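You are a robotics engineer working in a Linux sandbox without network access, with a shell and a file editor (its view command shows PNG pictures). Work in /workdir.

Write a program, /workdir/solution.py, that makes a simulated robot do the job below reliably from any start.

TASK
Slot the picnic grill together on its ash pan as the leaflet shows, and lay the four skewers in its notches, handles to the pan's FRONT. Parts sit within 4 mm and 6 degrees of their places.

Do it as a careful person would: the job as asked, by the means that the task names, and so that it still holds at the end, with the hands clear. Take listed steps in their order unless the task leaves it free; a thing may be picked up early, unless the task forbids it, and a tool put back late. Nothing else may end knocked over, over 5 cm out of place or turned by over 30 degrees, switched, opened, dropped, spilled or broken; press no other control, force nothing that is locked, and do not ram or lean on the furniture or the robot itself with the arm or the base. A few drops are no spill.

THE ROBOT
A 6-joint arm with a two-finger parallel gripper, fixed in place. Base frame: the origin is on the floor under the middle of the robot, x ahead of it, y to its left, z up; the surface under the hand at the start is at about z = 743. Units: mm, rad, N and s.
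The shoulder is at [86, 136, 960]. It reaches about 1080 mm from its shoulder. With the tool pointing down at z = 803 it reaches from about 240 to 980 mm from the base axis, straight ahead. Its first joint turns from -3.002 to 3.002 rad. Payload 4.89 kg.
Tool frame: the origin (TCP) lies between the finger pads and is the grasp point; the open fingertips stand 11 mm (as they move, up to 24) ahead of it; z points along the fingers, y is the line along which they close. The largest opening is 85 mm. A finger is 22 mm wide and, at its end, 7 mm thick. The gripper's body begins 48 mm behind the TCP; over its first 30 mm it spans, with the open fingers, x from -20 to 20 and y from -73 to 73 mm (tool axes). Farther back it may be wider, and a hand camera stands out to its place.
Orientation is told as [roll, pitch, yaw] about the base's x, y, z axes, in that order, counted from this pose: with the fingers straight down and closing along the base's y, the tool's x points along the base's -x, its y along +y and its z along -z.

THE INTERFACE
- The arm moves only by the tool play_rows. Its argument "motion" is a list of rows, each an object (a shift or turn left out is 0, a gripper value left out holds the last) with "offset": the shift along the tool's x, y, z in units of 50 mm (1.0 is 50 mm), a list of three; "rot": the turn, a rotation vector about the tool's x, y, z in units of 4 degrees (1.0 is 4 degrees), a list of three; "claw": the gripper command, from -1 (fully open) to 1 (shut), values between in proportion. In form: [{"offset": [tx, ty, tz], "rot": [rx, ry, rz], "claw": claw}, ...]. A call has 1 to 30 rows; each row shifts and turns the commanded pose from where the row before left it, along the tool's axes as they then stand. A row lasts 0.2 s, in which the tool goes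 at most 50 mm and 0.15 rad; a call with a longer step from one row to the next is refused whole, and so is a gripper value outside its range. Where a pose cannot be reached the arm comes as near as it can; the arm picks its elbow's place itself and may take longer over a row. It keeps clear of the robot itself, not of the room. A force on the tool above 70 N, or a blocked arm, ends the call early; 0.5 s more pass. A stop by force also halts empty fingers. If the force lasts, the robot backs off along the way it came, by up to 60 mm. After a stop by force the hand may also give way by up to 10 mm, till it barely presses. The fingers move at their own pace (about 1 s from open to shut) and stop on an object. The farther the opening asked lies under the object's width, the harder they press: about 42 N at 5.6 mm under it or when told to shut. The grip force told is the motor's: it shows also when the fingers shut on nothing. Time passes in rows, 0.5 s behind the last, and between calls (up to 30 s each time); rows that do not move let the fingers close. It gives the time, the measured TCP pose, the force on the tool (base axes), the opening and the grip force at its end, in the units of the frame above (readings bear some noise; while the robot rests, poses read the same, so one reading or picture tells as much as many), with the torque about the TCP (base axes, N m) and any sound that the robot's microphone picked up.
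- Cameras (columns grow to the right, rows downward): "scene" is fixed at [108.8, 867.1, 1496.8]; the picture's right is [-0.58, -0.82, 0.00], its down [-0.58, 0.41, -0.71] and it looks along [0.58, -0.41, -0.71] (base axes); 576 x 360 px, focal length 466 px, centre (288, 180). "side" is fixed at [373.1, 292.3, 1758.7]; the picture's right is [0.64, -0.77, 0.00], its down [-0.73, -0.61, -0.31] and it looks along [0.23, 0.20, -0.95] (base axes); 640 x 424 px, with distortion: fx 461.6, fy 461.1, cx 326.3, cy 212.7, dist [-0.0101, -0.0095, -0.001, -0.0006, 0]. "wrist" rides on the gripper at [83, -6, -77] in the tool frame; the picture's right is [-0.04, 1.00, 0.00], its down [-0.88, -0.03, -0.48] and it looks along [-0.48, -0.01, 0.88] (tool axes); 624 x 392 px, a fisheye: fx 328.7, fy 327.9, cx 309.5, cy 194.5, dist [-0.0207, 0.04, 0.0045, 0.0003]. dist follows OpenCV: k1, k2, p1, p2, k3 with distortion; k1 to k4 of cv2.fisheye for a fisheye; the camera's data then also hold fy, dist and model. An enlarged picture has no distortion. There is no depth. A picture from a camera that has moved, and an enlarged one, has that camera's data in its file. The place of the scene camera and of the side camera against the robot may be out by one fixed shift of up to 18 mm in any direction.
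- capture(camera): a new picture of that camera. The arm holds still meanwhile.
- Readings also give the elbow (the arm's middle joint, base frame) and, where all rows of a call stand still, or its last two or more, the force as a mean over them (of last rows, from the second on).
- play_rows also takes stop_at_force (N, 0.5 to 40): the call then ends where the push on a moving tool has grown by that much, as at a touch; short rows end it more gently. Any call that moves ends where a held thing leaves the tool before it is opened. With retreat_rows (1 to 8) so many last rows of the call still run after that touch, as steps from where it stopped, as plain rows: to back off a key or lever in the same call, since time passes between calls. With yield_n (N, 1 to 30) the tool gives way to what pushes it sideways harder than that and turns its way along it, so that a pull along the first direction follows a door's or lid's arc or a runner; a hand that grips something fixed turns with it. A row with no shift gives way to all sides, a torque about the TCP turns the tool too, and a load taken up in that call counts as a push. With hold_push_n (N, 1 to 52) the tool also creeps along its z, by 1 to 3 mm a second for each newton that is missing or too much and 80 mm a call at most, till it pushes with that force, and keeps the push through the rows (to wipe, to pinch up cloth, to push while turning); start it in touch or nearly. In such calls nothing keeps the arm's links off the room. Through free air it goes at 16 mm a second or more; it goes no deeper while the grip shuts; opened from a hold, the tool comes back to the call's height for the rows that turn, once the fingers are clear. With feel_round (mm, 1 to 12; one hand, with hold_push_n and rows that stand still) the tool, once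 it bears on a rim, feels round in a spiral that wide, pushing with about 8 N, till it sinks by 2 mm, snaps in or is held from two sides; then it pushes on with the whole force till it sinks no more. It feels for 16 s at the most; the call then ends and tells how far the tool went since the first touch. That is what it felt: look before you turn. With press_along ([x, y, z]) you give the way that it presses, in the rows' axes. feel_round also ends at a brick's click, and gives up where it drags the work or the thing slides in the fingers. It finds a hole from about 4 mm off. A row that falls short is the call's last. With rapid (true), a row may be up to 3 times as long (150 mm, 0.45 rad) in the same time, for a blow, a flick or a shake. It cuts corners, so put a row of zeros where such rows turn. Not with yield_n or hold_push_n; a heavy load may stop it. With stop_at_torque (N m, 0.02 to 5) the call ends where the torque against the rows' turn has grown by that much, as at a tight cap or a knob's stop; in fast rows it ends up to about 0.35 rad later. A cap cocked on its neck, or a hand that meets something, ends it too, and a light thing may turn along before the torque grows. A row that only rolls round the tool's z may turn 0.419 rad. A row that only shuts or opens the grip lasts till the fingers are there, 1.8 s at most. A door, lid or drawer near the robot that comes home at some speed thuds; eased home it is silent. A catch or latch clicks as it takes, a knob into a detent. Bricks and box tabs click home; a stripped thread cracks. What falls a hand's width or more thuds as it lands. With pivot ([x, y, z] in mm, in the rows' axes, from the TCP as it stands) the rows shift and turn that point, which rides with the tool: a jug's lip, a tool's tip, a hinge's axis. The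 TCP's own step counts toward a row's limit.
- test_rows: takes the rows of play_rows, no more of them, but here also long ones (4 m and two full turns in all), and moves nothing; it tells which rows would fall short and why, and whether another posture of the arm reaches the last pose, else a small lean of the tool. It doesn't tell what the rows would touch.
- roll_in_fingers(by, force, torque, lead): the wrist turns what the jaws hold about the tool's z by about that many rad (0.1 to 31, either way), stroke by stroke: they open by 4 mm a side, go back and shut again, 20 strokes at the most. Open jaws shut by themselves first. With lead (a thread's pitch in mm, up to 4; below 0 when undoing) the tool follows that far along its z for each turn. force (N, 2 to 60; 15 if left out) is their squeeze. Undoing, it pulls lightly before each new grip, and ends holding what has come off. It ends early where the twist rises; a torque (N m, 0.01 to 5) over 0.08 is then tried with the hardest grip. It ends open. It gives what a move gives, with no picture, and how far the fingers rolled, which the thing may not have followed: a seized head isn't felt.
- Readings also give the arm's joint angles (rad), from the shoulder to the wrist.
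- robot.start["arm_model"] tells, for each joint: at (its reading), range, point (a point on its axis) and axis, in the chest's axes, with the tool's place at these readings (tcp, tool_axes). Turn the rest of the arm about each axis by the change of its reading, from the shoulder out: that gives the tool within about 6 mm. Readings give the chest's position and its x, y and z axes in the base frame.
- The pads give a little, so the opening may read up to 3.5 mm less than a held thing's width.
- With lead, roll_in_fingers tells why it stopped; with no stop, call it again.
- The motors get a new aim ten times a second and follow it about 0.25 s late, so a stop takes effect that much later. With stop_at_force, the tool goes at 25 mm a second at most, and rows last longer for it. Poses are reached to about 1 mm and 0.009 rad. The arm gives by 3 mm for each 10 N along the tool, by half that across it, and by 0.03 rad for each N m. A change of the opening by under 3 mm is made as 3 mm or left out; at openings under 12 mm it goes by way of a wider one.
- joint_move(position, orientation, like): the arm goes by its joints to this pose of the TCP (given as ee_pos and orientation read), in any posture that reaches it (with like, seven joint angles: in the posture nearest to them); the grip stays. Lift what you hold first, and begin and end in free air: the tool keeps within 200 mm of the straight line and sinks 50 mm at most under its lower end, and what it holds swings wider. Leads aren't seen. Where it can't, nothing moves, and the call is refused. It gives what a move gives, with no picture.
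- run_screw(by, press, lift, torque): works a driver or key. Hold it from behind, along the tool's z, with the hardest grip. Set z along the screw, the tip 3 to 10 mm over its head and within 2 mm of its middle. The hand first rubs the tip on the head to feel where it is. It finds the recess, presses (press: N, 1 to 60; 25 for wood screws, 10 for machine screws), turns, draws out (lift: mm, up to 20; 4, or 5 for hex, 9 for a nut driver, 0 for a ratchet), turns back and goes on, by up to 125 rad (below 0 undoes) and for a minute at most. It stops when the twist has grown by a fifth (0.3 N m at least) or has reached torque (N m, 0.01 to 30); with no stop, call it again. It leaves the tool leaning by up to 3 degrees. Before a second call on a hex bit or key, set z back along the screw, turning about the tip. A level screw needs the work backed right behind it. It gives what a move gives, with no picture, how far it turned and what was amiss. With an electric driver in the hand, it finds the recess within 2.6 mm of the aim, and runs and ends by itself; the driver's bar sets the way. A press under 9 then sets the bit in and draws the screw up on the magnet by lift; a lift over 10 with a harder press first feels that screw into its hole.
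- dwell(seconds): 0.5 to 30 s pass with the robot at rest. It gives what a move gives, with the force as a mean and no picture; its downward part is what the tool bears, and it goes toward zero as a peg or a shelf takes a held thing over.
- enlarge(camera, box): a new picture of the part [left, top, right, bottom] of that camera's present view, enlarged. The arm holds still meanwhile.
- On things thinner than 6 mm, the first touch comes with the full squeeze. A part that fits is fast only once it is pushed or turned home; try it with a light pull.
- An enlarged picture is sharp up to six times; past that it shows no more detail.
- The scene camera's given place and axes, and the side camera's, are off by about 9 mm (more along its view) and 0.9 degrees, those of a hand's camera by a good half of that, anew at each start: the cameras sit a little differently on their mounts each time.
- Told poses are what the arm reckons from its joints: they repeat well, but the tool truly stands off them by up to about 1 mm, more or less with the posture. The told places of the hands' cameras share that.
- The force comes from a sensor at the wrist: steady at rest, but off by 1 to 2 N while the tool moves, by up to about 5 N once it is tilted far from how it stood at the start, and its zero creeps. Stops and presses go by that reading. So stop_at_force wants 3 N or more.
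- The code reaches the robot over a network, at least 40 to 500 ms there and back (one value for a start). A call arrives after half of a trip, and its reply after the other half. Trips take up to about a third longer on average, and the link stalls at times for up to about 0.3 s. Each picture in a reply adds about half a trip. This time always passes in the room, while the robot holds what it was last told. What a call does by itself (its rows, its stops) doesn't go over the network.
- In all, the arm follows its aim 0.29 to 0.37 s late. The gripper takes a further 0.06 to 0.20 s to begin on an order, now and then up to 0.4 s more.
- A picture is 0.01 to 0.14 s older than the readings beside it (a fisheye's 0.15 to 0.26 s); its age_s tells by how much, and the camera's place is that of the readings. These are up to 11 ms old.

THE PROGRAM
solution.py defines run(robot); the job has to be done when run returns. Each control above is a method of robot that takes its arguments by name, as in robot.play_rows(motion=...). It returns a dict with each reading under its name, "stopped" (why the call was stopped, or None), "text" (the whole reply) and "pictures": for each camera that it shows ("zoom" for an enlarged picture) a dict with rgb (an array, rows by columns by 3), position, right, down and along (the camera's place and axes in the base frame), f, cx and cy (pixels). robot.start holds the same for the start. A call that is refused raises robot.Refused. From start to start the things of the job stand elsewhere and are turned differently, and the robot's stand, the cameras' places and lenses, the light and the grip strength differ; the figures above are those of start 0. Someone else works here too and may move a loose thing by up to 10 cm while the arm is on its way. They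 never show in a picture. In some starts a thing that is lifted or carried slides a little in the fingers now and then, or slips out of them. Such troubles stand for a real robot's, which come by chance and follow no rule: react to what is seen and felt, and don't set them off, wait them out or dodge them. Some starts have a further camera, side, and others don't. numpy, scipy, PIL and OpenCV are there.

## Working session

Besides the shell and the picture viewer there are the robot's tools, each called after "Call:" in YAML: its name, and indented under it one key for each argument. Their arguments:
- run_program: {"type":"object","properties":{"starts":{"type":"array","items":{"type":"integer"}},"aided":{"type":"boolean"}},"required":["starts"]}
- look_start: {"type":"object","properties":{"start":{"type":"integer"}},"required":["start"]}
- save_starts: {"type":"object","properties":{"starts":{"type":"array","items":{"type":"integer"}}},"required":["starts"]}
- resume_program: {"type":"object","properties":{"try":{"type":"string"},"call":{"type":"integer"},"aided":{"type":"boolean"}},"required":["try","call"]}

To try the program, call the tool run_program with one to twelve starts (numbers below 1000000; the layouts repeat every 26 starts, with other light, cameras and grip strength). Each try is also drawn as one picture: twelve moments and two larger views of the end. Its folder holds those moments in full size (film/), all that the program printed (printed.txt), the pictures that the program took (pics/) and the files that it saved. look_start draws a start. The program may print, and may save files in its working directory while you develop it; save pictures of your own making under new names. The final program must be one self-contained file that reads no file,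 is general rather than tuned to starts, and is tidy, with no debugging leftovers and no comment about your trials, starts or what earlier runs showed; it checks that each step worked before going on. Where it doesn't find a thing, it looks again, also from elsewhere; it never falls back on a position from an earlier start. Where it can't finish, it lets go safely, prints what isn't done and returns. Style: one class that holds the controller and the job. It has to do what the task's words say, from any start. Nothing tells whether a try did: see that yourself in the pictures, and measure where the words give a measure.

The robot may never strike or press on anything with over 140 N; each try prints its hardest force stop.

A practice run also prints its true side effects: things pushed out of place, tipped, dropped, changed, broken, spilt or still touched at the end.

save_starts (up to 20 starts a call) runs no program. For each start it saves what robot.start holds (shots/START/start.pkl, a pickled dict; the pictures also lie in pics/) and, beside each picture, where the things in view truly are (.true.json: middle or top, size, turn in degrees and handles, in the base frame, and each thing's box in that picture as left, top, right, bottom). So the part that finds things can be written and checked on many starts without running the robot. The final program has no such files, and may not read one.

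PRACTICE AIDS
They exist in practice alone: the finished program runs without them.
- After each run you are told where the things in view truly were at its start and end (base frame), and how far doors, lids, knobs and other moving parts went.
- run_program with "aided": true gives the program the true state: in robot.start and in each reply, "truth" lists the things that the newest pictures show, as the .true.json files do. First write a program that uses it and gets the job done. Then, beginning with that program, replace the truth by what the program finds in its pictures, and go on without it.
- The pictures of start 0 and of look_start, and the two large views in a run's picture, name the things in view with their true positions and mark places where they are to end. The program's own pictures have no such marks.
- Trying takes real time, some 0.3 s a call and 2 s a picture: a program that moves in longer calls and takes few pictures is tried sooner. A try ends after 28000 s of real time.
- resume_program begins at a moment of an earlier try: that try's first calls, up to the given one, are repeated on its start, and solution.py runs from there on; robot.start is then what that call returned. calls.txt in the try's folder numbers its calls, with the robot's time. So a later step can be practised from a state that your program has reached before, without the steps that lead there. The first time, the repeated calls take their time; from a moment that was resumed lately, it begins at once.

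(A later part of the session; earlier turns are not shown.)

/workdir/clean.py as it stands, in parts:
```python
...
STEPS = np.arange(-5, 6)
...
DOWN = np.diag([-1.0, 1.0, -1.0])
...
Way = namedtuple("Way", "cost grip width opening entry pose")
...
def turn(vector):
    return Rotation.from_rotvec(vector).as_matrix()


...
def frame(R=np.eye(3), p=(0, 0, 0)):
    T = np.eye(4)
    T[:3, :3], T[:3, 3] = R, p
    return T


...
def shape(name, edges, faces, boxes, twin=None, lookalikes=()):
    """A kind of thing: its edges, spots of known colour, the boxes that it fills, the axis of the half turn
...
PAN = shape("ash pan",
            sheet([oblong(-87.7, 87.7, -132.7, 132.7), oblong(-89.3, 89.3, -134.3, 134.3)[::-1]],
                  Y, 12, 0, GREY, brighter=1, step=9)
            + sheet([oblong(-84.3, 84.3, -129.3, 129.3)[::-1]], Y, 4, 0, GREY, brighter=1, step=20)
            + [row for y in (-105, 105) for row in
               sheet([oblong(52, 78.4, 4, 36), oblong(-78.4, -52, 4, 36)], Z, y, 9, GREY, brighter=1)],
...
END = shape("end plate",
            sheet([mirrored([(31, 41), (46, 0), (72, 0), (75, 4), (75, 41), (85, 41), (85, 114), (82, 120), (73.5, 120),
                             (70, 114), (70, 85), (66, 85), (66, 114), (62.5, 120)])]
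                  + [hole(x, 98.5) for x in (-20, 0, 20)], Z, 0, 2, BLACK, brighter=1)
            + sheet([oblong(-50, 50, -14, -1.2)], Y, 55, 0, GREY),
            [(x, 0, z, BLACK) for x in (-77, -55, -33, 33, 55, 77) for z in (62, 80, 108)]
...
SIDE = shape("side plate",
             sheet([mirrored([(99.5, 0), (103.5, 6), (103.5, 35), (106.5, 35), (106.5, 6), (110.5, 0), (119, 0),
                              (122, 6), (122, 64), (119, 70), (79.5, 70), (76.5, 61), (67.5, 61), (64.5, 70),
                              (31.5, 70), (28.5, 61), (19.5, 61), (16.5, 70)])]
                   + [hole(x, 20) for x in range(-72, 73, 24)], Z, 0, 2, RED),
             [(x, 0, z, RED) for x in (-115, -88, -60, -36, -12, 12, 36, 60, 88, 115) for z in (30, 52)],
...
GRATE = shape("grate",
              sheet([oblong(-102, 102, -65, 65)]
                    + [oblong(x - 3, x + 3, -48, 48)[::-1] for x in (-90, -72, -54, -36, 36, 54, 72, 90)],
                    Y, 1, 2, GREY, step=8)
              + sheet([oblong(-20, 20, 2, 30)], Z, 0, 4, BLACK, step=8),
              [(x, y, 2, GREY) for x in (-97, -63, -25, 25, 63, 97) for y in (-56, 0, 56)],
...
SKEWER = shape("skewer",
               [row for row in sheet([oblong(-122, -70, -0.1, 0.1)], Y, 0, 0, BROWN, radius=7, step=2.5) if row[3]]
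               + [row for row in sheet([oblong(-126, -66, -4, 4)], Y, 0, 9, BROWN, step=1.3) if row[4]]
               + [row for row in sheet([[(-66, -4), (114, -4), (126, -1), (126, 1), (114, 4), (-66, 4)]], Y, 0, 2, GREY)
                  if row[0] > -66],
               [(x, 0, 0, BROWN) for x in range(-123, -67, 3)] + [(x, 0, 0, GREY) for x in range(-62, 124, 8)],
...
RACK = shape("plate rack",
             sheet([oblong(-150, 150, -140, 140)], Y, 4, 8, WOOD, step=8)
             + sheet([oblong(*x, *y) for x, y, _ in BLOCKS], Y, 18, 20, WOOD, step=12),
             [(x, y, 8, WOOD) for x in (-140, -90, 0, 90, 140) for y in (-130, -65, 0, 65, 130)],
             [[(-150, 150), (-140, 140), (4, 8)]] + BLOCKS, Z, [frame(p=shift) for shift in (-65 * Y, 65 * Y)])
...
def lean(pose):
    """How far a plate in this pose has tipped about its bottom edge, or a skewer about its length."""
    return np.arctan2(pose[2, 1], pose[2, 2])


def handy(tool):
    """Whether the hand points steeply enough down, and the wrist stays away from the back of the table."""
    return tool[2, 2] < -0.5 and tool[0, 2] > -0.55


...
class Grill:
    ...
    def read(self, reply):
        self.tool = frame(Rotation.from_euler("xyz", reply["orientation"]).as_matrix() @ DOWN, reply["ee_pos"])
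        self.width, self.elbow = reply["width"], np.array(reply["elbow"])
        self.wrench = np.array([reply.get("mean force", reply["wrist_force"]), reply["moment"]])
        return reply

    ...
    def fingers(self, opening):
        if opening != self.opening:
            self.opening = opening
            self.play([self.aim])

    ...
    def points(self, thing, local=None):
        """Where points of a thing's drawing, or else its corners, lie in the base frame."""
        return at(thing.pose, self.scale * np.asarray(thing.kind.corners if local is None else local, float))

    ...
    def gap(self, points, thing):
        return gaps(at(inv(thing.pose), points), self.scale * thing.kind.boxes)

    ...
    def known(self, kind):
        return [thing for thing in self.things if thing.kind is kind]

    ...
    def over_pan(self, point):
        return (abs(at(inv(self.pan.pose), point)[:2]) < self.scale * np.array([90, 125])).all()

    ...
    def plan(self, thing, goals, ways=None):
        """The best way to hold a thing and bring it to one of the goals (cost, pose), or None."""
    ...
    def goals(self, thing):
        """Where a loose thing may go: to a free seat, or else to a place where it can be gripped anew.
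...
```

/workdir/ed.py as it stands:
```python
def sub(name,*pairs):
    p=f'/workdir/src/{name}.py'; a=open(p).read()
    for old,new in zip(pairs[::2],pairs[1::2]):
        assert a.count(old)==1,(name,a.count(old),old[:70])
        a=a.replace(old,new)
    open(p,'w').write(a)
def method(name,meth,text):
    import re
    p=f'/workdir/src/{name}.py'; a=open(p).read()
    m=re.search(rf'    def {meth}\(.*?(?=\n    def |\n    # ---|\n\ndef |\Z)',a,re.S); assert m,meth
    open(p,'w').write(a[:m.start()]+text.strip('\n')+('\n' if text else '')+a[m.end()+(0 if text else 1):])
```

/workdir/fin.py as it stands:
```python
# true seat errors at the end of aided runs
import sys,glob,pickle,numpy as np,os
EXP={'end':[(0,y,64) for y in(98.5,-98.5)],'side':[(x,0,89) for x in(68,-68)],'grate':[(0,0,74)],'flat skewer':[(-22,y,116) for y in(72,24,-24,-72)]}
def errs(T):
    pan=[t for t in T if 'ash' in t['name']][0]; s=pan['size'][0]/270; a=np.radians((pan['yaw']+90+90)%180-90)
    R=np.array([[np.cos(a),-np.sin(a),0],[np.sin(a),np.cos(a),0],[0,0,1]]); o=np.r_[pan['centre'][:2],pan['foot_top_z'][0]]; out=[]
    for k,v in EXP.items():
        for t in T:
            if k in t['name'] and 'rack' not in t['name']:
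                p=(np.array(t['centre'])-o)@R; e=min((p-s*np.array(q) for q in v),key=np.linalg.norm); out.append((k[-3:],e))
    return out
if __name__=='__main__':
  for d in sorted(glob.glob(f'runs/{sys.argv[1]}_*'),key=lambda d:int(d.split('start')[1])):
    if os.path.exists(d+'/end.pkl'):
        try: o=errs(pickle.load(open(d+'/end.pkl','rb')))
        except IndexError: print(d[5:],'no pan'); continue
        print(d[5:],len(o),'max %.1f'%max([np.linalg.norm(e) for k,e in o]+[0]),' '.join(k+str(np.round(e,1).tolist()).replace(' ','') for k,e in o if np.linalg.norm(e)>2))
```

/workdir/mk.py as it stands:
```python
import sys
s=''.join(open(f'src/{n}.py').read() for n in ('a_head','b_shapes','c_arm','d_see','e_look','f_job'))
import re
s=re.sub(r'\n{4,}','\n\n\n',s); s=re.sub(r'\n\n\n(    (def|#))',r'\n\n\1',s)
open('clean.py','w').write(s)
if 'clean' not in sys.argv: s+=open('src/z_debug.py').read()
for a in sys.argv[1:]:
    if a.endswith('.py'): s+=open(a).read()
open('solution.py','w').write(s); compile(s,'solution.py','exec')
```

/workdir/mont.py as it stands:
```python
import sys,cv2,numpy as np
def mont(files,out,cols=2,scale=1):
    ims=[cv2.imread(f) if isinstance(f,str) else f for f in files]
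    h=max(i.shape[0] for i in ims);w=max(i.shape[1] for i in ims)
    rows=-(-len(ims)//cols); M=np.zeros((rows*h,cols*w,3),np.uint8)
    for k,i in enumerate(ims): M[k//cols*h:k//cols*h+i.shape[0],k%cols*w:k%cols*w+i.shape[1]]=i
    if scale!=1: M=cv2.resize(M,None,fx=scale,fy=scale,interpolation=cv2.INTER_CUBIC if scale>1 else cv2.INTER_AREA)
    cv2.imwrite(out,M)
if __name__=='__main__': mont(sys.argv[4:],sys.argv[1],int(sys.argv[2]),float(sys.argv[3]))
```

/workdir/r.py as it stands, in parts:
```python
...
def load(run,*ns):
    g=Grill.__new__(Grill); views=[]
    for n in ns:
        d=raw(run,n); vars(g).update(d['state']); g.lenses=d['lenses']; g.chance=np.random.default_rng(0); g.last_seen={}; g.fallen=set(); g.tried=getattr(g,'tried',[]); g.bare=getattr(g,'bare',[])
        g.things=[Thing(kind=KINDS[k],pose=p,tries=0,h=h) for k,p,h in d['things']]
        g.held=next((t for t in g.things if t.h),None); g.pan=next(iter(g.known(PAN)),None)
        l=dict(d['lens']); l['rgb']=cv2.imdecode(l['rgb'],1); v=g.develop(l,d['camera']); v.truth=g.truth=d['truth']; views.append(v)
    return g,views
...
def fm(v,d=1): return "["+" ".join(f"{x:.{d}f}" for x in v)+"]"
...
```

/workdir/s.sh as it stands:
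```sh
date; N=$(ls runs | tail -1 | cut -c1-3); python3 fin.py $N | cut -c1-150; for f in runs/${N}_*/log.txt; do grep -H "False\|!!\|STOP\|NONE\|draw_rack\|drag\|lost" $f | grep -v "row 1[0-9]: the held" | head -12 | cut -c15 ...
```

Call:
run_program:
  starts: [425,432,433,435,436,437,439,441]
  aided: true

```text
start 425: the program ran to its end; ended at 938 s after 378 calls; force stops 0; side effects: none; picture: runs/058_start425/film.png
truly, at the start (base frame, mm): steel ash pan middle [627.0, 190.0, 764.0], turned -81.0 degrees; black end plate middle [652.0, 606.0, 813.0], turned 0.0 degrees; red side plate middle [652.0, 484.0, 789.0], turned -165.0 degrees; black end plate middle [652.0, 544.0, 813.0], turned 0.0 degrees; red side plate middle [652.0, 421.0, 789.0], turned 180.0 degrees; fire grate middle [593.0, -186.0, 770.0], turned 177.0 degrees; flat skewer middle [608.0, 8.0, 770.0], turned -93.0 degrees; flat skewer middle [596.0, -32.0, 770.0], turned -99.0 degrees; flat skewer middle [604.0, -64.0, 770.0], turned -93.0 degrees; flat skewer middle [603.0, -94.0, 770.0], turned -89.0 degrees; plate rack middle [652.0, 518.0, 762.0], turned -90.0 degrees
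truly, at the end (base frame, mm): steel ash pan middle [628.0, 189.0, 764.0], turned -81.0 degrees; black end plate middle [613.0, 283.0, 808.0], turned 9.0 degrees; red side plate middle [692.0, 200.0, 832.0], turned 99.0 degrees; black end plate middle [642.0, 96.0, 808.0], turned -171.0 degrees; red side plate middle [563.0, 178.0, 832.0], turned -81.0 degrees; fire grate middle [627.0, 188.0, 818.0], turned -81.0 degrees; flat skewer middle [616.0, 116.0, 858.0], turned -81.0 degrees; flat skewer middle [610.0, 162.0, 858.0], turned -81.0 degrees; flat skewer middle [601.0, 208.0, 858.0], turned -81.0 degrees; flat skewer middle [594.0, 253.0, 858.0], turned -81.0 degrees; plate rack middle [652.0, 516.0, 762.0], turned -90.0 degrees; picnic grill leaflet middle [958.0, 151.0, 879.0], turned -112.0 degrees; skewer board middle [601.0, -116.0, 758.0], turned -93.0 degrees
The grill is built and the four skewers lie in its notches.

start 432: the program ran to its end; ended at 1313 s after 525 calls; force stops 0; side effects: none; picture: runs/058_start432/film.png
truly, at the start (base frame, mm): steel ash pan middle [669.0, 235.0, 759.0], turned -85.0 degrees; black end plate middle [671.0, 638.0, 811.0], turned 2.0 degrees; red side plate middle [688.0, 508.0, 786.0], turned 160.0 degrees; black end plate middle [672.0, 575.0, 811.0], turned -178.0 degrees; red side plate middle [677.0, 440.0, 786.0], turned -178.0 degrees; fire grate middle [629.0, -176.0, 764.0], turned -176.0 degrees; flat skewer middle [615.0, 21.0, 764.0], turned -86.0 degrees; flat skewer middle [607.0, -6.0, 764.0], turned -85.0 degrees; flat skewer middle [635.0, -41.0, 764.0], turned -83.0 degrees; flat skewer middle [623.0, -86.0, 764.0], turned -86.0 degrees; skewer board middle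 [624.0, -103.0, 751.0], turned -86.0 degrees
truly, at the end (base frame, mm): steel ash pan middle [669.0, 235.0, 759.0], turned -85.0 degrees; black end plate middle [659.0, 336.0, 806.0], turned 5.0 degrees; red side plate middle [599.0, 228.0, 832.0], turned -85.0 degrees; black end plate middle [679.0, 134.0, 806.0], turned -175.0 degrees; red side plate middle [739.0, 241.0, 832.0], turned -85.0 degrees; fire grate middle [669.0, 235.0, 816.0], turned -84.0 degrees; flat skewer middle [649.0, 209.0, 860.0], turned -84.0 degrees; flat skewer middle [653.0, 159.0, 860.0], turned 95.0 degrees; flat skewer middle [640.0, 306.0, 860.0], turned -84.0 degrees; flat skewer middle [644.0, 257.0, 860.0], turned -85.0 degrees; picnic grill leaflet middle [973.0, 209.0, 873.0], turned -100.0 degrees; plate rack middle [674.0, 543.0, 757.0], turned -88.0 degrees
The grill is built and the four skewers lie in its notches.

start 433: the program ran to its end; ended at 949 s after 376 calls; force stops 0; side effects: none; picture: runs/058_start433/film.png
truly, at the start (base frame, mm): steel ash pan middle [579.0, 332.0, 756.0], turned -79.0 degrees; black end plate middle [537.0, 760.0, 810.0], turned 5.0 degrees; red side plate middle [568.0, 602.0, 784.0], turned -180.0 degrees; black end plate middle [544.0, 691.0, 810.0], turned 5.0 degrees; red side plate middle [557.0, 554.0, 784.0], turned -175.0 degrees; fire grate middle [664.0, -52.0, 762.0], turned -167.0 degrees; flat skewer middle [623.0, 132.0, 761.0], turned -77.0 degrees; flat skewer middle [631.0, 99.0, 761.0], turned -77.0 degrees; flat skewer middle [667.0, 81.0, 761.0], turned 105.0 degrees; flat skewer middle [641.0, 45.0, 761.0], turned -74.0 degrees; plate rack middle [547.0, 661.0, 754.0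], turned -85.0 degrees
truly, at the end (base frame, mm): steel ash pan middle [582.0, 333.0, 756.0], turned -79.0 degrees; black end plate middle [562.0, 437.0, 805.0], turned 11.0 degrees; red side plate middle [510.0, 319.0, 832.0], turned -79.0 degrees; black end plate middle [602.0, 228.0, 805.0], turned -169.0 degrees; red side plate middle [654.0, 346.0, 832.0], turned 101.0 degrees; fire grate middle [583.0, 332.0, 816.0], turned -79.0 degrees; flat skewer middle [554.0, 353.0, 861.0], turned -79.0 degrees; flat skewer middle [564.0, 302.0, 861.0], turned -79.0 degrees; flat skewer middle [573.0, 252.0, 861.0], turned -79.0 degrees; flat skewer middle [545.0, 404.0, 861.0], turned -79.0 degrees; plate rack middle [547.0, 661.0, 754.0], turned -85.0 degrees; picnic grill leaflet middle [927.0, 371.0, 869.0], turned -91.0 degrees
The grill is built and the four skewers lie in its notches.

start 435: the program ran to its end; ended at 926 s after 339 calls; force stops 0; side effects: none; picture: runs/058_start435/film.png
truly, at the start (base frame, mm): steel ash pan middle [551.0, 200.0, 767.0], turned -92.0 degrees; black end plate middle [545.0, 599.0, 817.0], turned 0.0 degrees; red side plate middle [546.0, 473.0, 792.0], turned -179.0 degrees; black end plate middle [545.0, 535.0, 817.0], turned 0.0 degrees; red side plate middle [546.0, 408.0, 792.0], turned -165.0 degrees; fire grate middle [555.0, -183.0, 773.0], turned -177.0 degrees; flat skewer middle [622.0, 25.0, 776.0], turned 101.0 degrees; flat skewer middle [546.0, -21.0, 774.0], turned -87.0 degrees; flat skewer middle [537.0, -52.0, 774.0], turned -86.0 degrees; flat skewer middle [550.0, -93.0, 774.0], turned -87.0 degrees; skewer board middle [551.0, -110.0, 761.0], turned -87.0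 degrees; picnic grill leaflet middle [914.0, 162.0, 881.0], turned -89.0 degrees
truly, at the end (base frame, mm): steel ash pan middle [551.0, 200.0, 767.0], turned -92.0 degrees; black end plate middle [554.0, 297.0, 812.0], turned -2.0 degrees; red side plate middle [483.0, 203.0, 837.0], turned -92.0 degrees; black end plate middle [546.0, 102.0, 812.0], turned 178.0 degrees; red side plate middle [617.0, 197.0, 837.0], turned 88.0 degrees; fire grate middle [551.0, 199.0, 822.0], turned -92.0 degrees; flat skewer middle [529.0, 225.0, 864.0], turned -92.0 degrees; flat skewer middle [526.0, 129.0, 864.0], turned -92.0 degrees; flat skewer middle [528.0, 176.0, 864.0], turned -92.0 degrees; flat skewer middle [531.0, 271.0, 864.0], turned -92.0 degrees; plate rack middle [545.0, 508.0, 765.0], turned -90.0 degrees; picnic grill leaflet middle [914.0, 162.0, 881.0], turned -89.0 degrees
The grill is built and the four skewers lie in its notches.

start 436: the program ran to its end; ended at 1247 s after 345 calls; force stops 0; side effects: mg end1 on the floor; picture: runs/058_start436/film.png
truly, at the start (base frame, mm): steel ash pan middle [622.0, 383.0, 750.0], turned -80.0 degrees; black end plate middle [555.0, 768.0, 801.0], turned 8.0 degrees; red side plate middle [566.0, 659.0, 776.0], turned -167.0 degrees; black end plate middle [564.0, 707.0, 801.0], turned -172.0 degrees; red side plate middle [577.0, 597.0, 776.0], turned -167.0 degrees; fire grate middle [629.0, -8.0, 755.0], turned -174.0 degrees; flat skewer middle [607.0, 191.0, 754.0], turned -84.0 degrees; flat skewer middle [611.0, 155.0, 754.0], turned -84.0 degrees; flat skewer middle [615.0, 119.0, 754.0], turned -84.0 degrees; flat skewer middle [619.0, 83.0, 754.0], turned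 -84.0 degrees; skewer board middle [620.0, 66.0, 742.0], turned -84.0 degrees
truly, at the end (base frame, mm): steel ash pan middle [622.0, 383.0, 750.0], turned -80.0 degrees; black end plate middle [605.0, 482.0, 796.0], turned 10.0 degrees; red side plate middle [566.0, 650.0, 766.0], turned -173.0 degrees; black end plate middle [-62.0, 493.0, -2.0], turned 44.0 degrees; red side plate middle [578.0, 585.0, 766.0], turned -174.0 degrees; fire grate middle [629.0, -8.0, 755.0], turned -174.0 degrees; flat skewer middle [607.0, 191.0, 754.0], turned -84.0 degrees; flat skewer middle [611.0, 155.0, 754.0], turned -84.0 degrees; flat skewer middle [615.0, 119.0, 754.0], turned -84.0 degrees; flat skewer middle [619.0, 83.0, 754.0], turned -84.0 degrees; plate rack middle [568.0, 676.0, 748.0], turned -82.0 degrees; picnic grill leaflet middle [923.0, 354.0, 864.0], turned -96.0 degrees
Not done: end plate, side plate, grate, skewer; 1 end plate(s) can't be found.

start 437: the program ran to its end; ended at 809 s after 337 calls; force stops 0; side effects: none; picture: runs/058_start437/film.png
truly, at the start (base frame, mm): steel ash pan middle [746.0, 179.0, 752.0], turned -93.0 degrees; black end plate middle [791.0, 573.0, 804.0], turned -1.0 degrees; red side plate middle [799.0, 447.0, 779.0], turned 15.0 degrees; black end plate middle [801.0, 508.0, 803.0], turned -178.0 degrees; red side plate middle [772.0, 395.0, 779.0], turned 179.0 degrees; fire grate middle [712.0, -210.0, 758.0], turned 178.0 degrees; flat skewer middle [725.0, 0.0, 757.0], turned -91.0 degrees; flat skewer middle [717.0, -31.0, 757.0], turned -87.0 degrees; flat skewer middle [703.0, -80.0, 757.0], turned -93.0 degrees; flat skewer middle [723.0, -109.0, 757.0], turned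 -91.0 degrees
truly, at the end (base frame, mm): steel ash pan middle [746.0, 179.0, 752.0], turned -93.0 degrees; black end plate middle [750.0, 278.0, 799.0], turned -3.0 degrees; red side plate middle [813.0, 176.0, 824.0], turned 87.0 degrees; black end plate middle [741.0, 80.0, 799.0], turned 177.0 degrees; red side plate middle [677.0, 183.0, 824.0], turned -93.0 degrees; fire grate middle [745.0, 179.0, 809.0], turned 87.0 degrees; flat skewer middle [725.0, 204.0, 851.0], turned -93.0 degrees; flat skewer middle [727.0, 252.0, 851.0], turned -93.0 degrees; flat skewer middle [722.0, 108.0, 851.0], turned -93.0 degrees; flat skewer middle [723.0, 156.0, 851.0], turned -93.0 degrees; plate rack middle [790.0, 480.0, 751.0], turned -91.0 degrees; picnic grill leaflet middle [1108.0, 174.0, 867.0], turned -115.0 degrees
truly, parts that move: brown carton back bottom flap turns from 90 (shut) to 0 (open) degrees: 0 at the start, 0 to 0 on the way, 0 at the end; brown carton back wall turns from 90 (shut) to 0 (open) degrees: 178 at the start, 178 to 178 on the way, 178 at the end; brown carton right bottom flap turns from 90 (shut) to 0 (open) degrees: -0 at the start, -0 to -0 on the way, -0 at the end; brown carton right wall turns from 90 (shut) to 0 (open) degrees: 2 at the start, 2 to 2 on the way, 2 at the end
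The grill is built and the four skewers lie in its notches.

start 439: the program ran to its end; ended at 1245 s after 496 calls; force stops 0; side effects: none; picture: runs/058_start439/film.png
truly, at the start (base frame, mm): steel ash pan middle [550.0, 216.0, 758.0], turned -90.0 degrees; black end plate middle [576.0, 631.0, 807.0], turned -11.0 degrees; red side plate middle [553.0, 510.0, 783.0], turned 169.0 degrees; black end plate middle [564.0, 569.0, 807.0], turned -11.0 degrees; red side plate middle [541.0, 448.0, 783.0], turned 169.0 degrees; fire grate middle [572.0, -147.0, 763.0], turned -175.0 degrees; flat skewer middle [543.0, 45.0, 760.0], turned -77.0 degrees; flat skewer middle [558.0, 4.0, 763.0], turned -85.0 degrees; flat skewer middle [561.0, -30.0, 763.0], turned -85.0 degrees; flat skewer middle [564.0, -63.0, 763.0], turned -86.0 degrees; plate rack middle [559.0, 543.0, 756.0], turned -101.0 degrees
truly, at the end (base frame, mm): steel ash pan middle [549.0, 221.0, 758.0], turned -91.0 degrees; black end plate middle [550.0, 316.0, 802.0], turned -1.0 degrees; red side plate middle [483.0, 221.0, 826.0], turned -91.0 degrees; black end plate middle [548.0, 126.0, 802.0], turned 179.0 degrees; red side plate middle [615.0, 220.0, 826.0], turned -90.0 degrees; fire grate middle [549.0, 220.0, 812.0], turned 89.0 degrees; flat skewer middle [487.0, 73.0, 746.0], turned -90.0 degrees; flat skewer middle [529.0, 291.0, 852.0], turned -91.0 degrees; flat skewer middle [529.0, 245.0, 852.0], turned -91.0 degrees; flat skewer middle [527.0, 197.0, 852.0], turned -91.0 degrees; plate rack middle [560.0, 544.0, 756.0], turned -101.0 degrees; picnic grill leaflet middle [887.0, 241.0, 873.0], turned -91.0 degrees; skewer board middle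 [566.0, -78.0, 751.0], turned -85.0 degrees
Not done: skewer; 1 skewer(s) couldn't be seated.

start 441: the program ran to its end; ended at 1758 s after 618 calls; force stops 1, the hardest at 70 N; side effects: none; picture: runs/058_start441/film.png
truly, at the start (base frame, mm): steel ash pan middle [542.0, 329.0, 751.0], turned -88.0 degrees; black end plate middle [537.0, 745.0, 804.0], turned 5.0 degrees; red side plate middle [549.0, 614.0, 778.0], turned -175.0 degrees; black end plate middle [543.0, 678.0, 804.0], turned 5.0 degrees; red side plate middle [555.0, 547.0, 778.0], turned -175.0 degrees; fire grate middle [557.0, -45.0, 758.0], turned 1.0 degrees; flat skewer middle [554.0, 132.0, 756.0], turned -89.0 degrees; flat skewer middle [554.0, 100.0, 756.0], turned -89.0 degrees; flat skewer middle [555.0, 68.0, 756.0], turned -89.0 degrees; flat skewer middle [555.0, 35.0, 756.0], turned -89.0 degrees; skewer board middle [555.0, 20.0, 744.0], turned -89.0 degrees
truly, at the end (base frame, mm): steel ash pan middle [541.0, 329.0, 751.0], turned -87.0 degrees; black end plate middle [537.0, 431.0, 799.0], turned 3.0 degrees; red side plate middle [470.0, 325.0, 825.0], turned 93.0 degrees; black end plate middle [545.0, 226.0, 799.0], turned -177.0 degrees; red side plate middle [611.0, 331.0, 825.0], turned -88.0 degrees; fire grate middle [541.0, 328.0, 809.0], turned 92.0 degrees; flat skewer middle [518.0, 352.0, 853.0], turned 93.0 degrees; flat skewer middle [515.0, 402.0, 853.0], turned -87.0 degrees; flat skewer middle [522.0, 253.0, 853.0], turned -87.0 degrees; flat skewer middle [520.0, 302.0, 853.0], turned -87.0 degrees; plate rack middle [546.0, 649.0, 749.0], turned -85.0 degrees; picnic grill leaflet middle [893.0, 356.0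, 865.0], turned -108.0 degrees
The grill is built and the four skewers lie in its notches.
```

```bash
cd /workdir && sh s.sh
```

```text
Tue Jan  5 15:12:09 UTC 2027
058_start425 9 max 2.5 wer[-2.1,-0.9,0.3] wer[-2.5,-0.1,0.3] wer[-2.4,-0.8,0.3]
058_start432 9 max 1.2 
058_start433 9 max 1.4 
058_start435 9 max 1.7 
058_start436 9 max 1039.7 end[-654.5,127.5,-797.7] ide[60.0,272.7,-55.0] ide[60.5,206.6,-55.0] ate[-61.0,-386.3,-50.8] wer[-25.9,-113.7,-94.3] wer[-28
058_start437 9 max 2.0 
058_start439 9 max 138.0 wer[-38.1,-79.5,-106.1]
058_start441 9 max 1.9 
432/log.txt:726#285 feel STOP [-1 -0 10] F[0.6 0.2 1.8] M[-0.03, 0.05, -0.01] 
432/log.txt:730#288 take skewer False cost 3.0 G[-21 0 13] z[0.00 0.00 -1.00] lean -0.00 to -0.00 goal -0.00 open 15 spare 265 off[0.4 0
432/log.txt:854#340 !! ['heard: thud', 'stopped in row 5: the held thing left the tool; the commanded pose is now the measured one'] [52
432/log.txt:854#340 travel STOP [-40 -145 -1] F[0.3 0.4 -0.7] 
432/log.txt:854#340 put False left[-40.2 -144.5 54.3] F[0.3 0.4 -0.7] held False 
432/log.txt:925#368 !! ['heard: thud', 'stopped in row 21: the held thing left the tool; the commanded pose is now the measured one'] [5
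432/log.txt:925#368 travel STOP [-32 -152 -8] F[-0.1 0.7 0.5] 
432/log.txt:925#368 put False left[-32.1 -152.1 46.7] F[-0.1 0.7 0.5] held False 
432/log.txt:996#397 !! ['heard: thud', 'stopped in row 4: the held thing left the tool; the commanded pose is now the measured one'] [53
432/log.txt:996#397 travel STOP [-36 -144 -3] F[0.4 0.2 0.0] 
432/log.txt:996#397 put False left[-35.8 -143.7 51.9] F[0.4 0.2 0.0] held False 
432/log.txt:1068#426 travel STOP [-15 -103 -1] F[-0.8 0.3 -0.2] 
436/log.txt:236#93 confirm v32 False end s0.16 t3/90 e[-7.2 67.3 24.5] y-0.3  
436/log.txt:266#105 confirm v38 False sid s0.11 t0/86 e[-2.1 12.2 9.4] y6.6  
436/log.txt:266#105 confirm v38 False sid s0.31 t0/90 e[-1.0 9.3 9.4] y7.3  
436/log.txt:281#109 plan NONE 1 end s0.46 t90/90 e[0.3 0.4 -0.5] y-0.5 
436/log.txt:330#115 !! ['heard: thud, thud, thud'] [443.2, 608.6, 839.9]
436/log.txt:330#115 drag cost 7.8 by [-133 -17 0] 
439/log.txt:426#170 !! ['stopped in row 6: the held thing left the tool; the commanded pose is now the measured one'] [552.1, 510.7, 851
439/log.txt:426#170 travel STOP [68 292 -89] F[0.9 0.1 -0.1] 
439/log.txt:426#170 put False left[68.3 291.6 18.9] F[0.9 0.1 -0.1] held False 
439/log.txt:761#297 !! ['stopped in row 9: the held thing left the tool; the commanded pose is now the measured one'] [453.4, 153.5, 101
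439/log.txt:761#297 travel STOP [8 -86 89] F[1.5 0.3 -0.2] 
439/log.txt:761#297 travel STOP [8 -86 89] F[1.5 0.3 -0.2] 
439/log.txt:761#297 put False left[8.0 -86.4 144.2] F[1.5 0.3 -0.2] held False 
439/log.txt:772#304 grill_stands v72 False 
439/log.txt:956#378 confirm v93 False ske s0.05 t6/11 e[-16.0 -29.0 -3.7] y-17.3  
439/log.txt:1041#403 !! ['stopped in row 29: the held thing left the tool; the commanded pose is now the measured one'] [529.1, 71.5, 10
439/log.txt:1041#403 travel STOP [-20 -72 84] F[1.1 1.2 -0.3] 
439/log.txt:1041#403 put False left[-20.0 -71.7 139.2] F[1.1 1.2 -0.3] held False 
441/log.txt:175#74 travel STOP [-1 9 -34] F[0.0 0.3 -0.4] 
441/log.txt:175#74 check_grip v27 lost 
441/log.txt:175#74 put False left[-0.1 0.3 122.5] F[0.0 0.3 -0.4] held False 
441/log.txt:1213#390 !! ['stopped: the force on the tool passed its limit at 70 N (the readings are from after the stop); the commanded 
441/log.txt:1213#391 !! ['stopped in row 1: the held thing left the tool; the commanded pose is now the measured one'] [556.3, -82.3, 76
441/log.txt:1298#423 confirm v70 False ske s0.31 t0/0 e[-4.1 -9.7 0.1] y2.0  
441/log.txt:1437#475 travel STOP [39 -237 -40] F[-0.3 0.0 1.0] 
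441/log.txt:1437#475 put False left[38.8 -237.4 14.8] F[-0.3 0.0 1.0] held False 
441/log.txt:1536#515 !! ['stopped in row 9: the held thing left the tool; the commanded pose is now the measured one'] [441.2, 309.1, 95
441/log.txt:1536#515 travel STOP [0 2 31] F[-0.4 -0.5 0.8] 
441/log.txt:1536#515 travel STOP [0 2 31] F[-0.4 -0.5 0.8] 
441/log.txt:1536#515 check_grip v92 lost 
3t441/log.txt:1217#394 ease_out v64 head -12 turned 0.2 gra s0.80 t2/0 e[-0.2 1.7 0.8] y0.2[557.1 -73.4 771.4] w3.9{'grate': ([558.0, -75.0], 1.0), 'board': ([556.0, -2.0], -91.0)} 
```

```bash
cd /workdir && grep -v "effort" runs/058_start436/log.txt | sed -n '9,36p' | grep -v "enlist\|find_\|skewer" | cut -c1-185; echo; grep -v "effort" runs/058_start439/log.txt | awk '/^1041/{n++} n>=1' | grep -v "seat\[-\?[012]\." | sed -n '4,14p' | cut -c1-170; python3 -c "
import cv2,glob
from mont import mont
F=sorted(glob.glob('runs/058_start436/film/*.png'))[2:6]+sorted(glob.glob('runs/058_start439/film/*.png'))[-1:]
ims=[]
for f in F:
    i=cv2.imread(f)[60:400,80:480].copy(); cv2.putText(i,f.split('/')[-1],(3,15),0,0.5,(0,0,255),2); ims.append(i)
z=sorted(glob.glob('runs/058_start439/pics/*zoom.png'),key=lambda f:int(f.split('/')[-1].split('_')[0]))[-2]; i=cv2.imread(z); ims.append(cv2.resize(i,None,fx=400/i.shape[1],fy=400/i.shape[1],interpolation=cv2.INTER_AREA))
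mont(ims,'pics/a.png',3)"
```

```text
53#26 find v10 side plate sid s0.73 t1/0 e[0.4 -0.2 -0.3] y0.4 
70#32 find v13 side plate sid s0.82 t0/0 e[-0.3 0.3 -0.9] y-0.5; sid s0.61 t0/0 e[-0.1 0.3 -0.9] y0.2 
70#32 find v13 end plate end s0.66 t3/3 e[0.7 0.3 -1.0] y-0.4; end s0.78 t2/2 e[0.8 0.2 -0.5] y-0.3 
134#56 confirm v26 True end s0.76 t2/2 e[0.6 0.1 -0.2] y-0.2  
152#64 take end plate True cost 0.4 G[0 0 93] z[0.18 0.00 -0.98] lean 0.03 to -0.00 goal -0.00 open 22 spare 27 off[2.4 -0.2 0.2] w1.9 g18.2 F[-0.1 -0.7 0.2] 
153#65 strain [0.1 -1.2 -0.2][0.04 -0.20 -0.06][552.1 775.9 833.0] 
154#66 strain [-0.4 -1.4 -0.1][0.00 -0.19 -0.09][552.0 776.0 833.0] 
161#68 strain [-0.3 -0.4 -2.6][0.08 -0.05 0.02][553.5 775.7 867.2] 
194#76 check_grip v28 end s0.85 t18/18 e[-0.2 0.4 -0.3] y-0.3 G[24.0 0.0 110.4] z[-0.01 0.00 -1.00] 
212#81 put True left[-0.1 -0.1 0.5] F[-0.1 -0.4 -2.6] held True 
225#89 confirm v30 True ash s0.64 t0/0 e[0.2 0.8 -0.9] y-0.4  
225#89 confirm v30 True end s0.64 t0/0 e[0.6 0.0 -0.6] y0.0 seat[0.3 0.4 -0.1] a0.5 
236#93 confirm v32 False end s0.16 t3/90 e[-7.2 67.3 24.5] y-0.3  
248#99 find v35 end plate end s0.49 t90/90 e[0.4 0.5 -1.1] y-0.6 
266#105 confirm v38 False sid s0.11 t0/86 e[-2.1 12.2 9.4] y6.6  
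266#105 confirm v38 False sid s0.31 t0/90 e[-1.0 9.3 9.4] y7.3  
266#105 find v38 side plate sid s0.81 t86/86 e[-0.2 0.3 -0.6] y0.4; sid s0.77 t90/90 e[0.2 -0.1 -0.4] y0.2 
266#105 confirm v38 True end s0.53 t90/90 e[0.6 0.4 -1.3] y-0.5  
266#105 find v38 end plate  
266#105 confirm v38 True pla s0.72 t0/0 e[0.4 0.1 0.9] y-0.3  
281#109 confirm v40 True end s0.46 t90/90 e[0.3 0.4 -0.5] y-0.5  
281#109 plan NONE 1 end s0.46 t90/90 e[0.3 0.4 -0.5] y-0.5 
313#110 fingers shut 0.0 

1053#410 confirm v100 True ash s0.31 t0/0 e[0.2 -0.8 1.5] y0.5  
1065#416 find v103 skewer ske s0.55 t41/124 e[0.2 1.0 -0.7] y178.7 
1077#420 confirm v105 True ske s0.70 t86/124 e[0.1 1.8 -1.3] y178.2  
1077#420 plan NONE 1 ske s0.70 t86/124 e[0.1 1.8 -1.3] y178.2 
1084#424 confirm v107 True ash s0.30 t0/0 e[0.2 -0.7 1.5] y0.5  
1095#428 confirm v109 True ske s0.70 t41/124 e[-0.1 1.3 -0.3] y178.5  
1095#428 plan NONE 1 ske s0.70 t41/124 e[-0.1 1.3 -0.3] y178.5 
1102#432 confirm v111 True ash s0.28 t0/0 e[0.2 -0.8 1.5] y0.5  
1113#436 confirm v113 True ske s0.72 t86/124 e[-0.0 1.9 -1.0] y178.2  
1113#436 plan NONE 1 ske s0.72 t86/124 e[-0.0 1.9 -1.0] y178.2 
1119#440 confirm v115 True ash s0.30 t0/0 e[-0.2 -0.8 1.5] y0.6  
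```

View /workdir/pics/a.png

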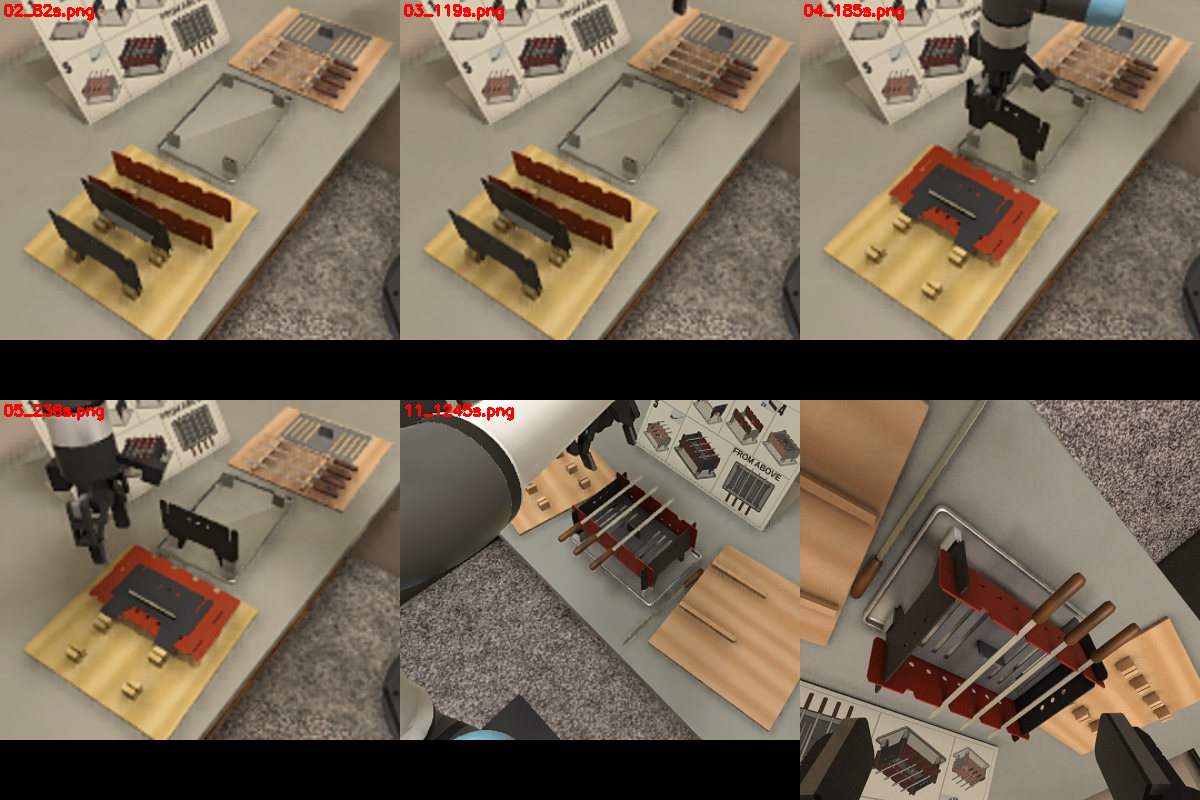

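```bash
cd /workdir && cp clean.py before.py && python3 - <<'E'
import ed
ed.method('f_job','skewer_grips','''
    def skewer_grips(self, thing):
        """Grips on the handle or the blade, with the fingertips more or less far under it.

        A spot holds its place along the skewer, the width there, the opening to come in with, and a cost.
        A blade that leans far may be pinched as if it lay flat, though it can then turn in the fingers.
        """
        handle = (-85, 14, 27, 0), (-85, 14, 19, 0.3), (-105, 14, 23, 3)
        blade = (-20, 8, 15, 2.5), (-45, 8, 15, 3), (15, 8, 15, 3), (55, 8, 15, 7), (95, 8, 15, 9)
        now = lean(thing.pose)
        rolls = [*STEPS * 0.16] + ([0.2 * np.sign(now) - now] if abs(now) > 1 else [])
        holds = [*product(handle + blade, rolls, [0]), *product(blade, rolls[2:9], [now] if abs(now) > 0.3 else [])]
        for (spot, roll, ignored), tilt, under in product(holds, STEPS[1::2] * 0.15, (15, 11, 8, 5.5, 3)):
            x, width, opening = self.scale * np.array(spot[:3])
            pose, R = thing.pose @ frame(turn(-X * ignored)), turn(X * roll) @ turn(Y * tilt) @ DOWN
            up = abs(pose[2, :3] @ R)
            depth = min(11, (under - up[:2] @ (11, 7 + width / 2)) / up[2])
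            bite = min(11, depth * np.cos(tilt) + 11 * abs(np.sin(tilt)))
            cost = spot[3] + tilt ** 2 + (3 if width > 10 else 50) * min(roll ** 2, 0.7) + 5 * bool(ignored)
            cost += (11 - bite) ** 2 * width ** 2 / 6000 + 6 * (1 - up[2])
            if bite > 1.5:
                yield Way(cost, frame(R, x * X - (24 - depth) * R[:, 2]), width, opening, pose, pose)
''')
ed.sub('f_job','if 0.5 * plan.width < self.width < plan.width + 2.5:','if (1 if plan.width < 10 else plan.width / 2) < self.width < plan.width + 2.5:',
'if not handy(tool) or lowest < floor - 8 * by_edges:','if not handy(tool) or lowest < floor - 8 * by_edges - 2 * (thing.kind is SKEWER and way.width < 10):',
'best = SimpleNamespace(cost=30.0, goal=None)','best = SimpleNamespace(cost=36.0 if thing.kind is SKEWER else 30.0, goal=None)')
E
python3 mk.py
cat > t34.py <<'E'
from r import *
if 'old' in sys.argv:
    exec(open('before.py').read()); import r; r.Grill=Grill; r.Thing=Thing; r.KINDS={k.name:k for k in (PAN,END,SIDE,GRATE,SKEWER,RACK)}; r.PAN=PAN
g,_=load('058_start439',106); sk=min(g.known(SKEWER),key=lambda s:s.pose[2,3]); g.tried=[]
def show(p): return 'none' if not p else f'{p.cost:.1f} G{fm(p.grip[:3,3],0)} z{fm((p.pose@p.grip)[:3,2],2)} w{p.width:.0f} seat {g.over_pan(p.goal[:3,3])}'
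P=sk.pose
for l in (1.5,0.72,-0.98,0): sk.pose=P@frame(turn(X*(l-lean(P)))); print(l,show(g.plan(sk,g.goals(sk))))
rng=np.random.default_rng(1); C=[]; t=time.time()
while len(C)<80:
    y=rng.choice([-1,-1,-1,1])*rng.uniform(136,165); x=rng.normal(-22,45); yaw=rng.normal(0,0.08)+np.pi*(rng.random()<0.2); roll=rng.uniform(-1.57,1.57)*(rng.random()<0.5)
    sk.pose=g.pan.pose@frame(turn(Z*yaw)@turn(Y*0.03)@turn(X*roll),(x,y,5)); sk.pose[2,3]=g.table+4.9
    if g.gap(g.points(sk,SKEWER.cloud),g.pan).min()<0: continue
    p=g.plan(sk,g.goals(sk)); C.append(p.cost if p else 99)
    if not p and 'old' not in sys.argv: print(fm([x,y,yaw,roll]),end='')
print('\n',np.histogram(C,[0,5,10,15,20,25,30,40,100])[0],time.time()-t)
E
export OMP_NUM_THREADS=1 OPENBLAS_NUM_THREADS=1; timeout 560 python3 t34.py old > a.txt & timeout 560 python3 t34.py; wait; cat a.txt
```

```text
1.5 21.6 G[60 0 23] z[0.32 -0.01 -0.95] w8 seat False
0.72 21.6 G[60 0 23] z[0.32 -0.01 -0.95] w8 seat False
-0.98 13.8 G[60 0 23] z[0.32 -0.01 -0.95] w8 seat False
0 16.6 G[60 0 23] z[0.32 -0.01 -0.95] w8 seat False

 [44 19 10  3  3  0  1  0] 34.49584889411926
1.5 none
0.72 none
-0.98 none
0 none

 [44 18  6  4  3  0  0  5] 18.174451112747192
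```

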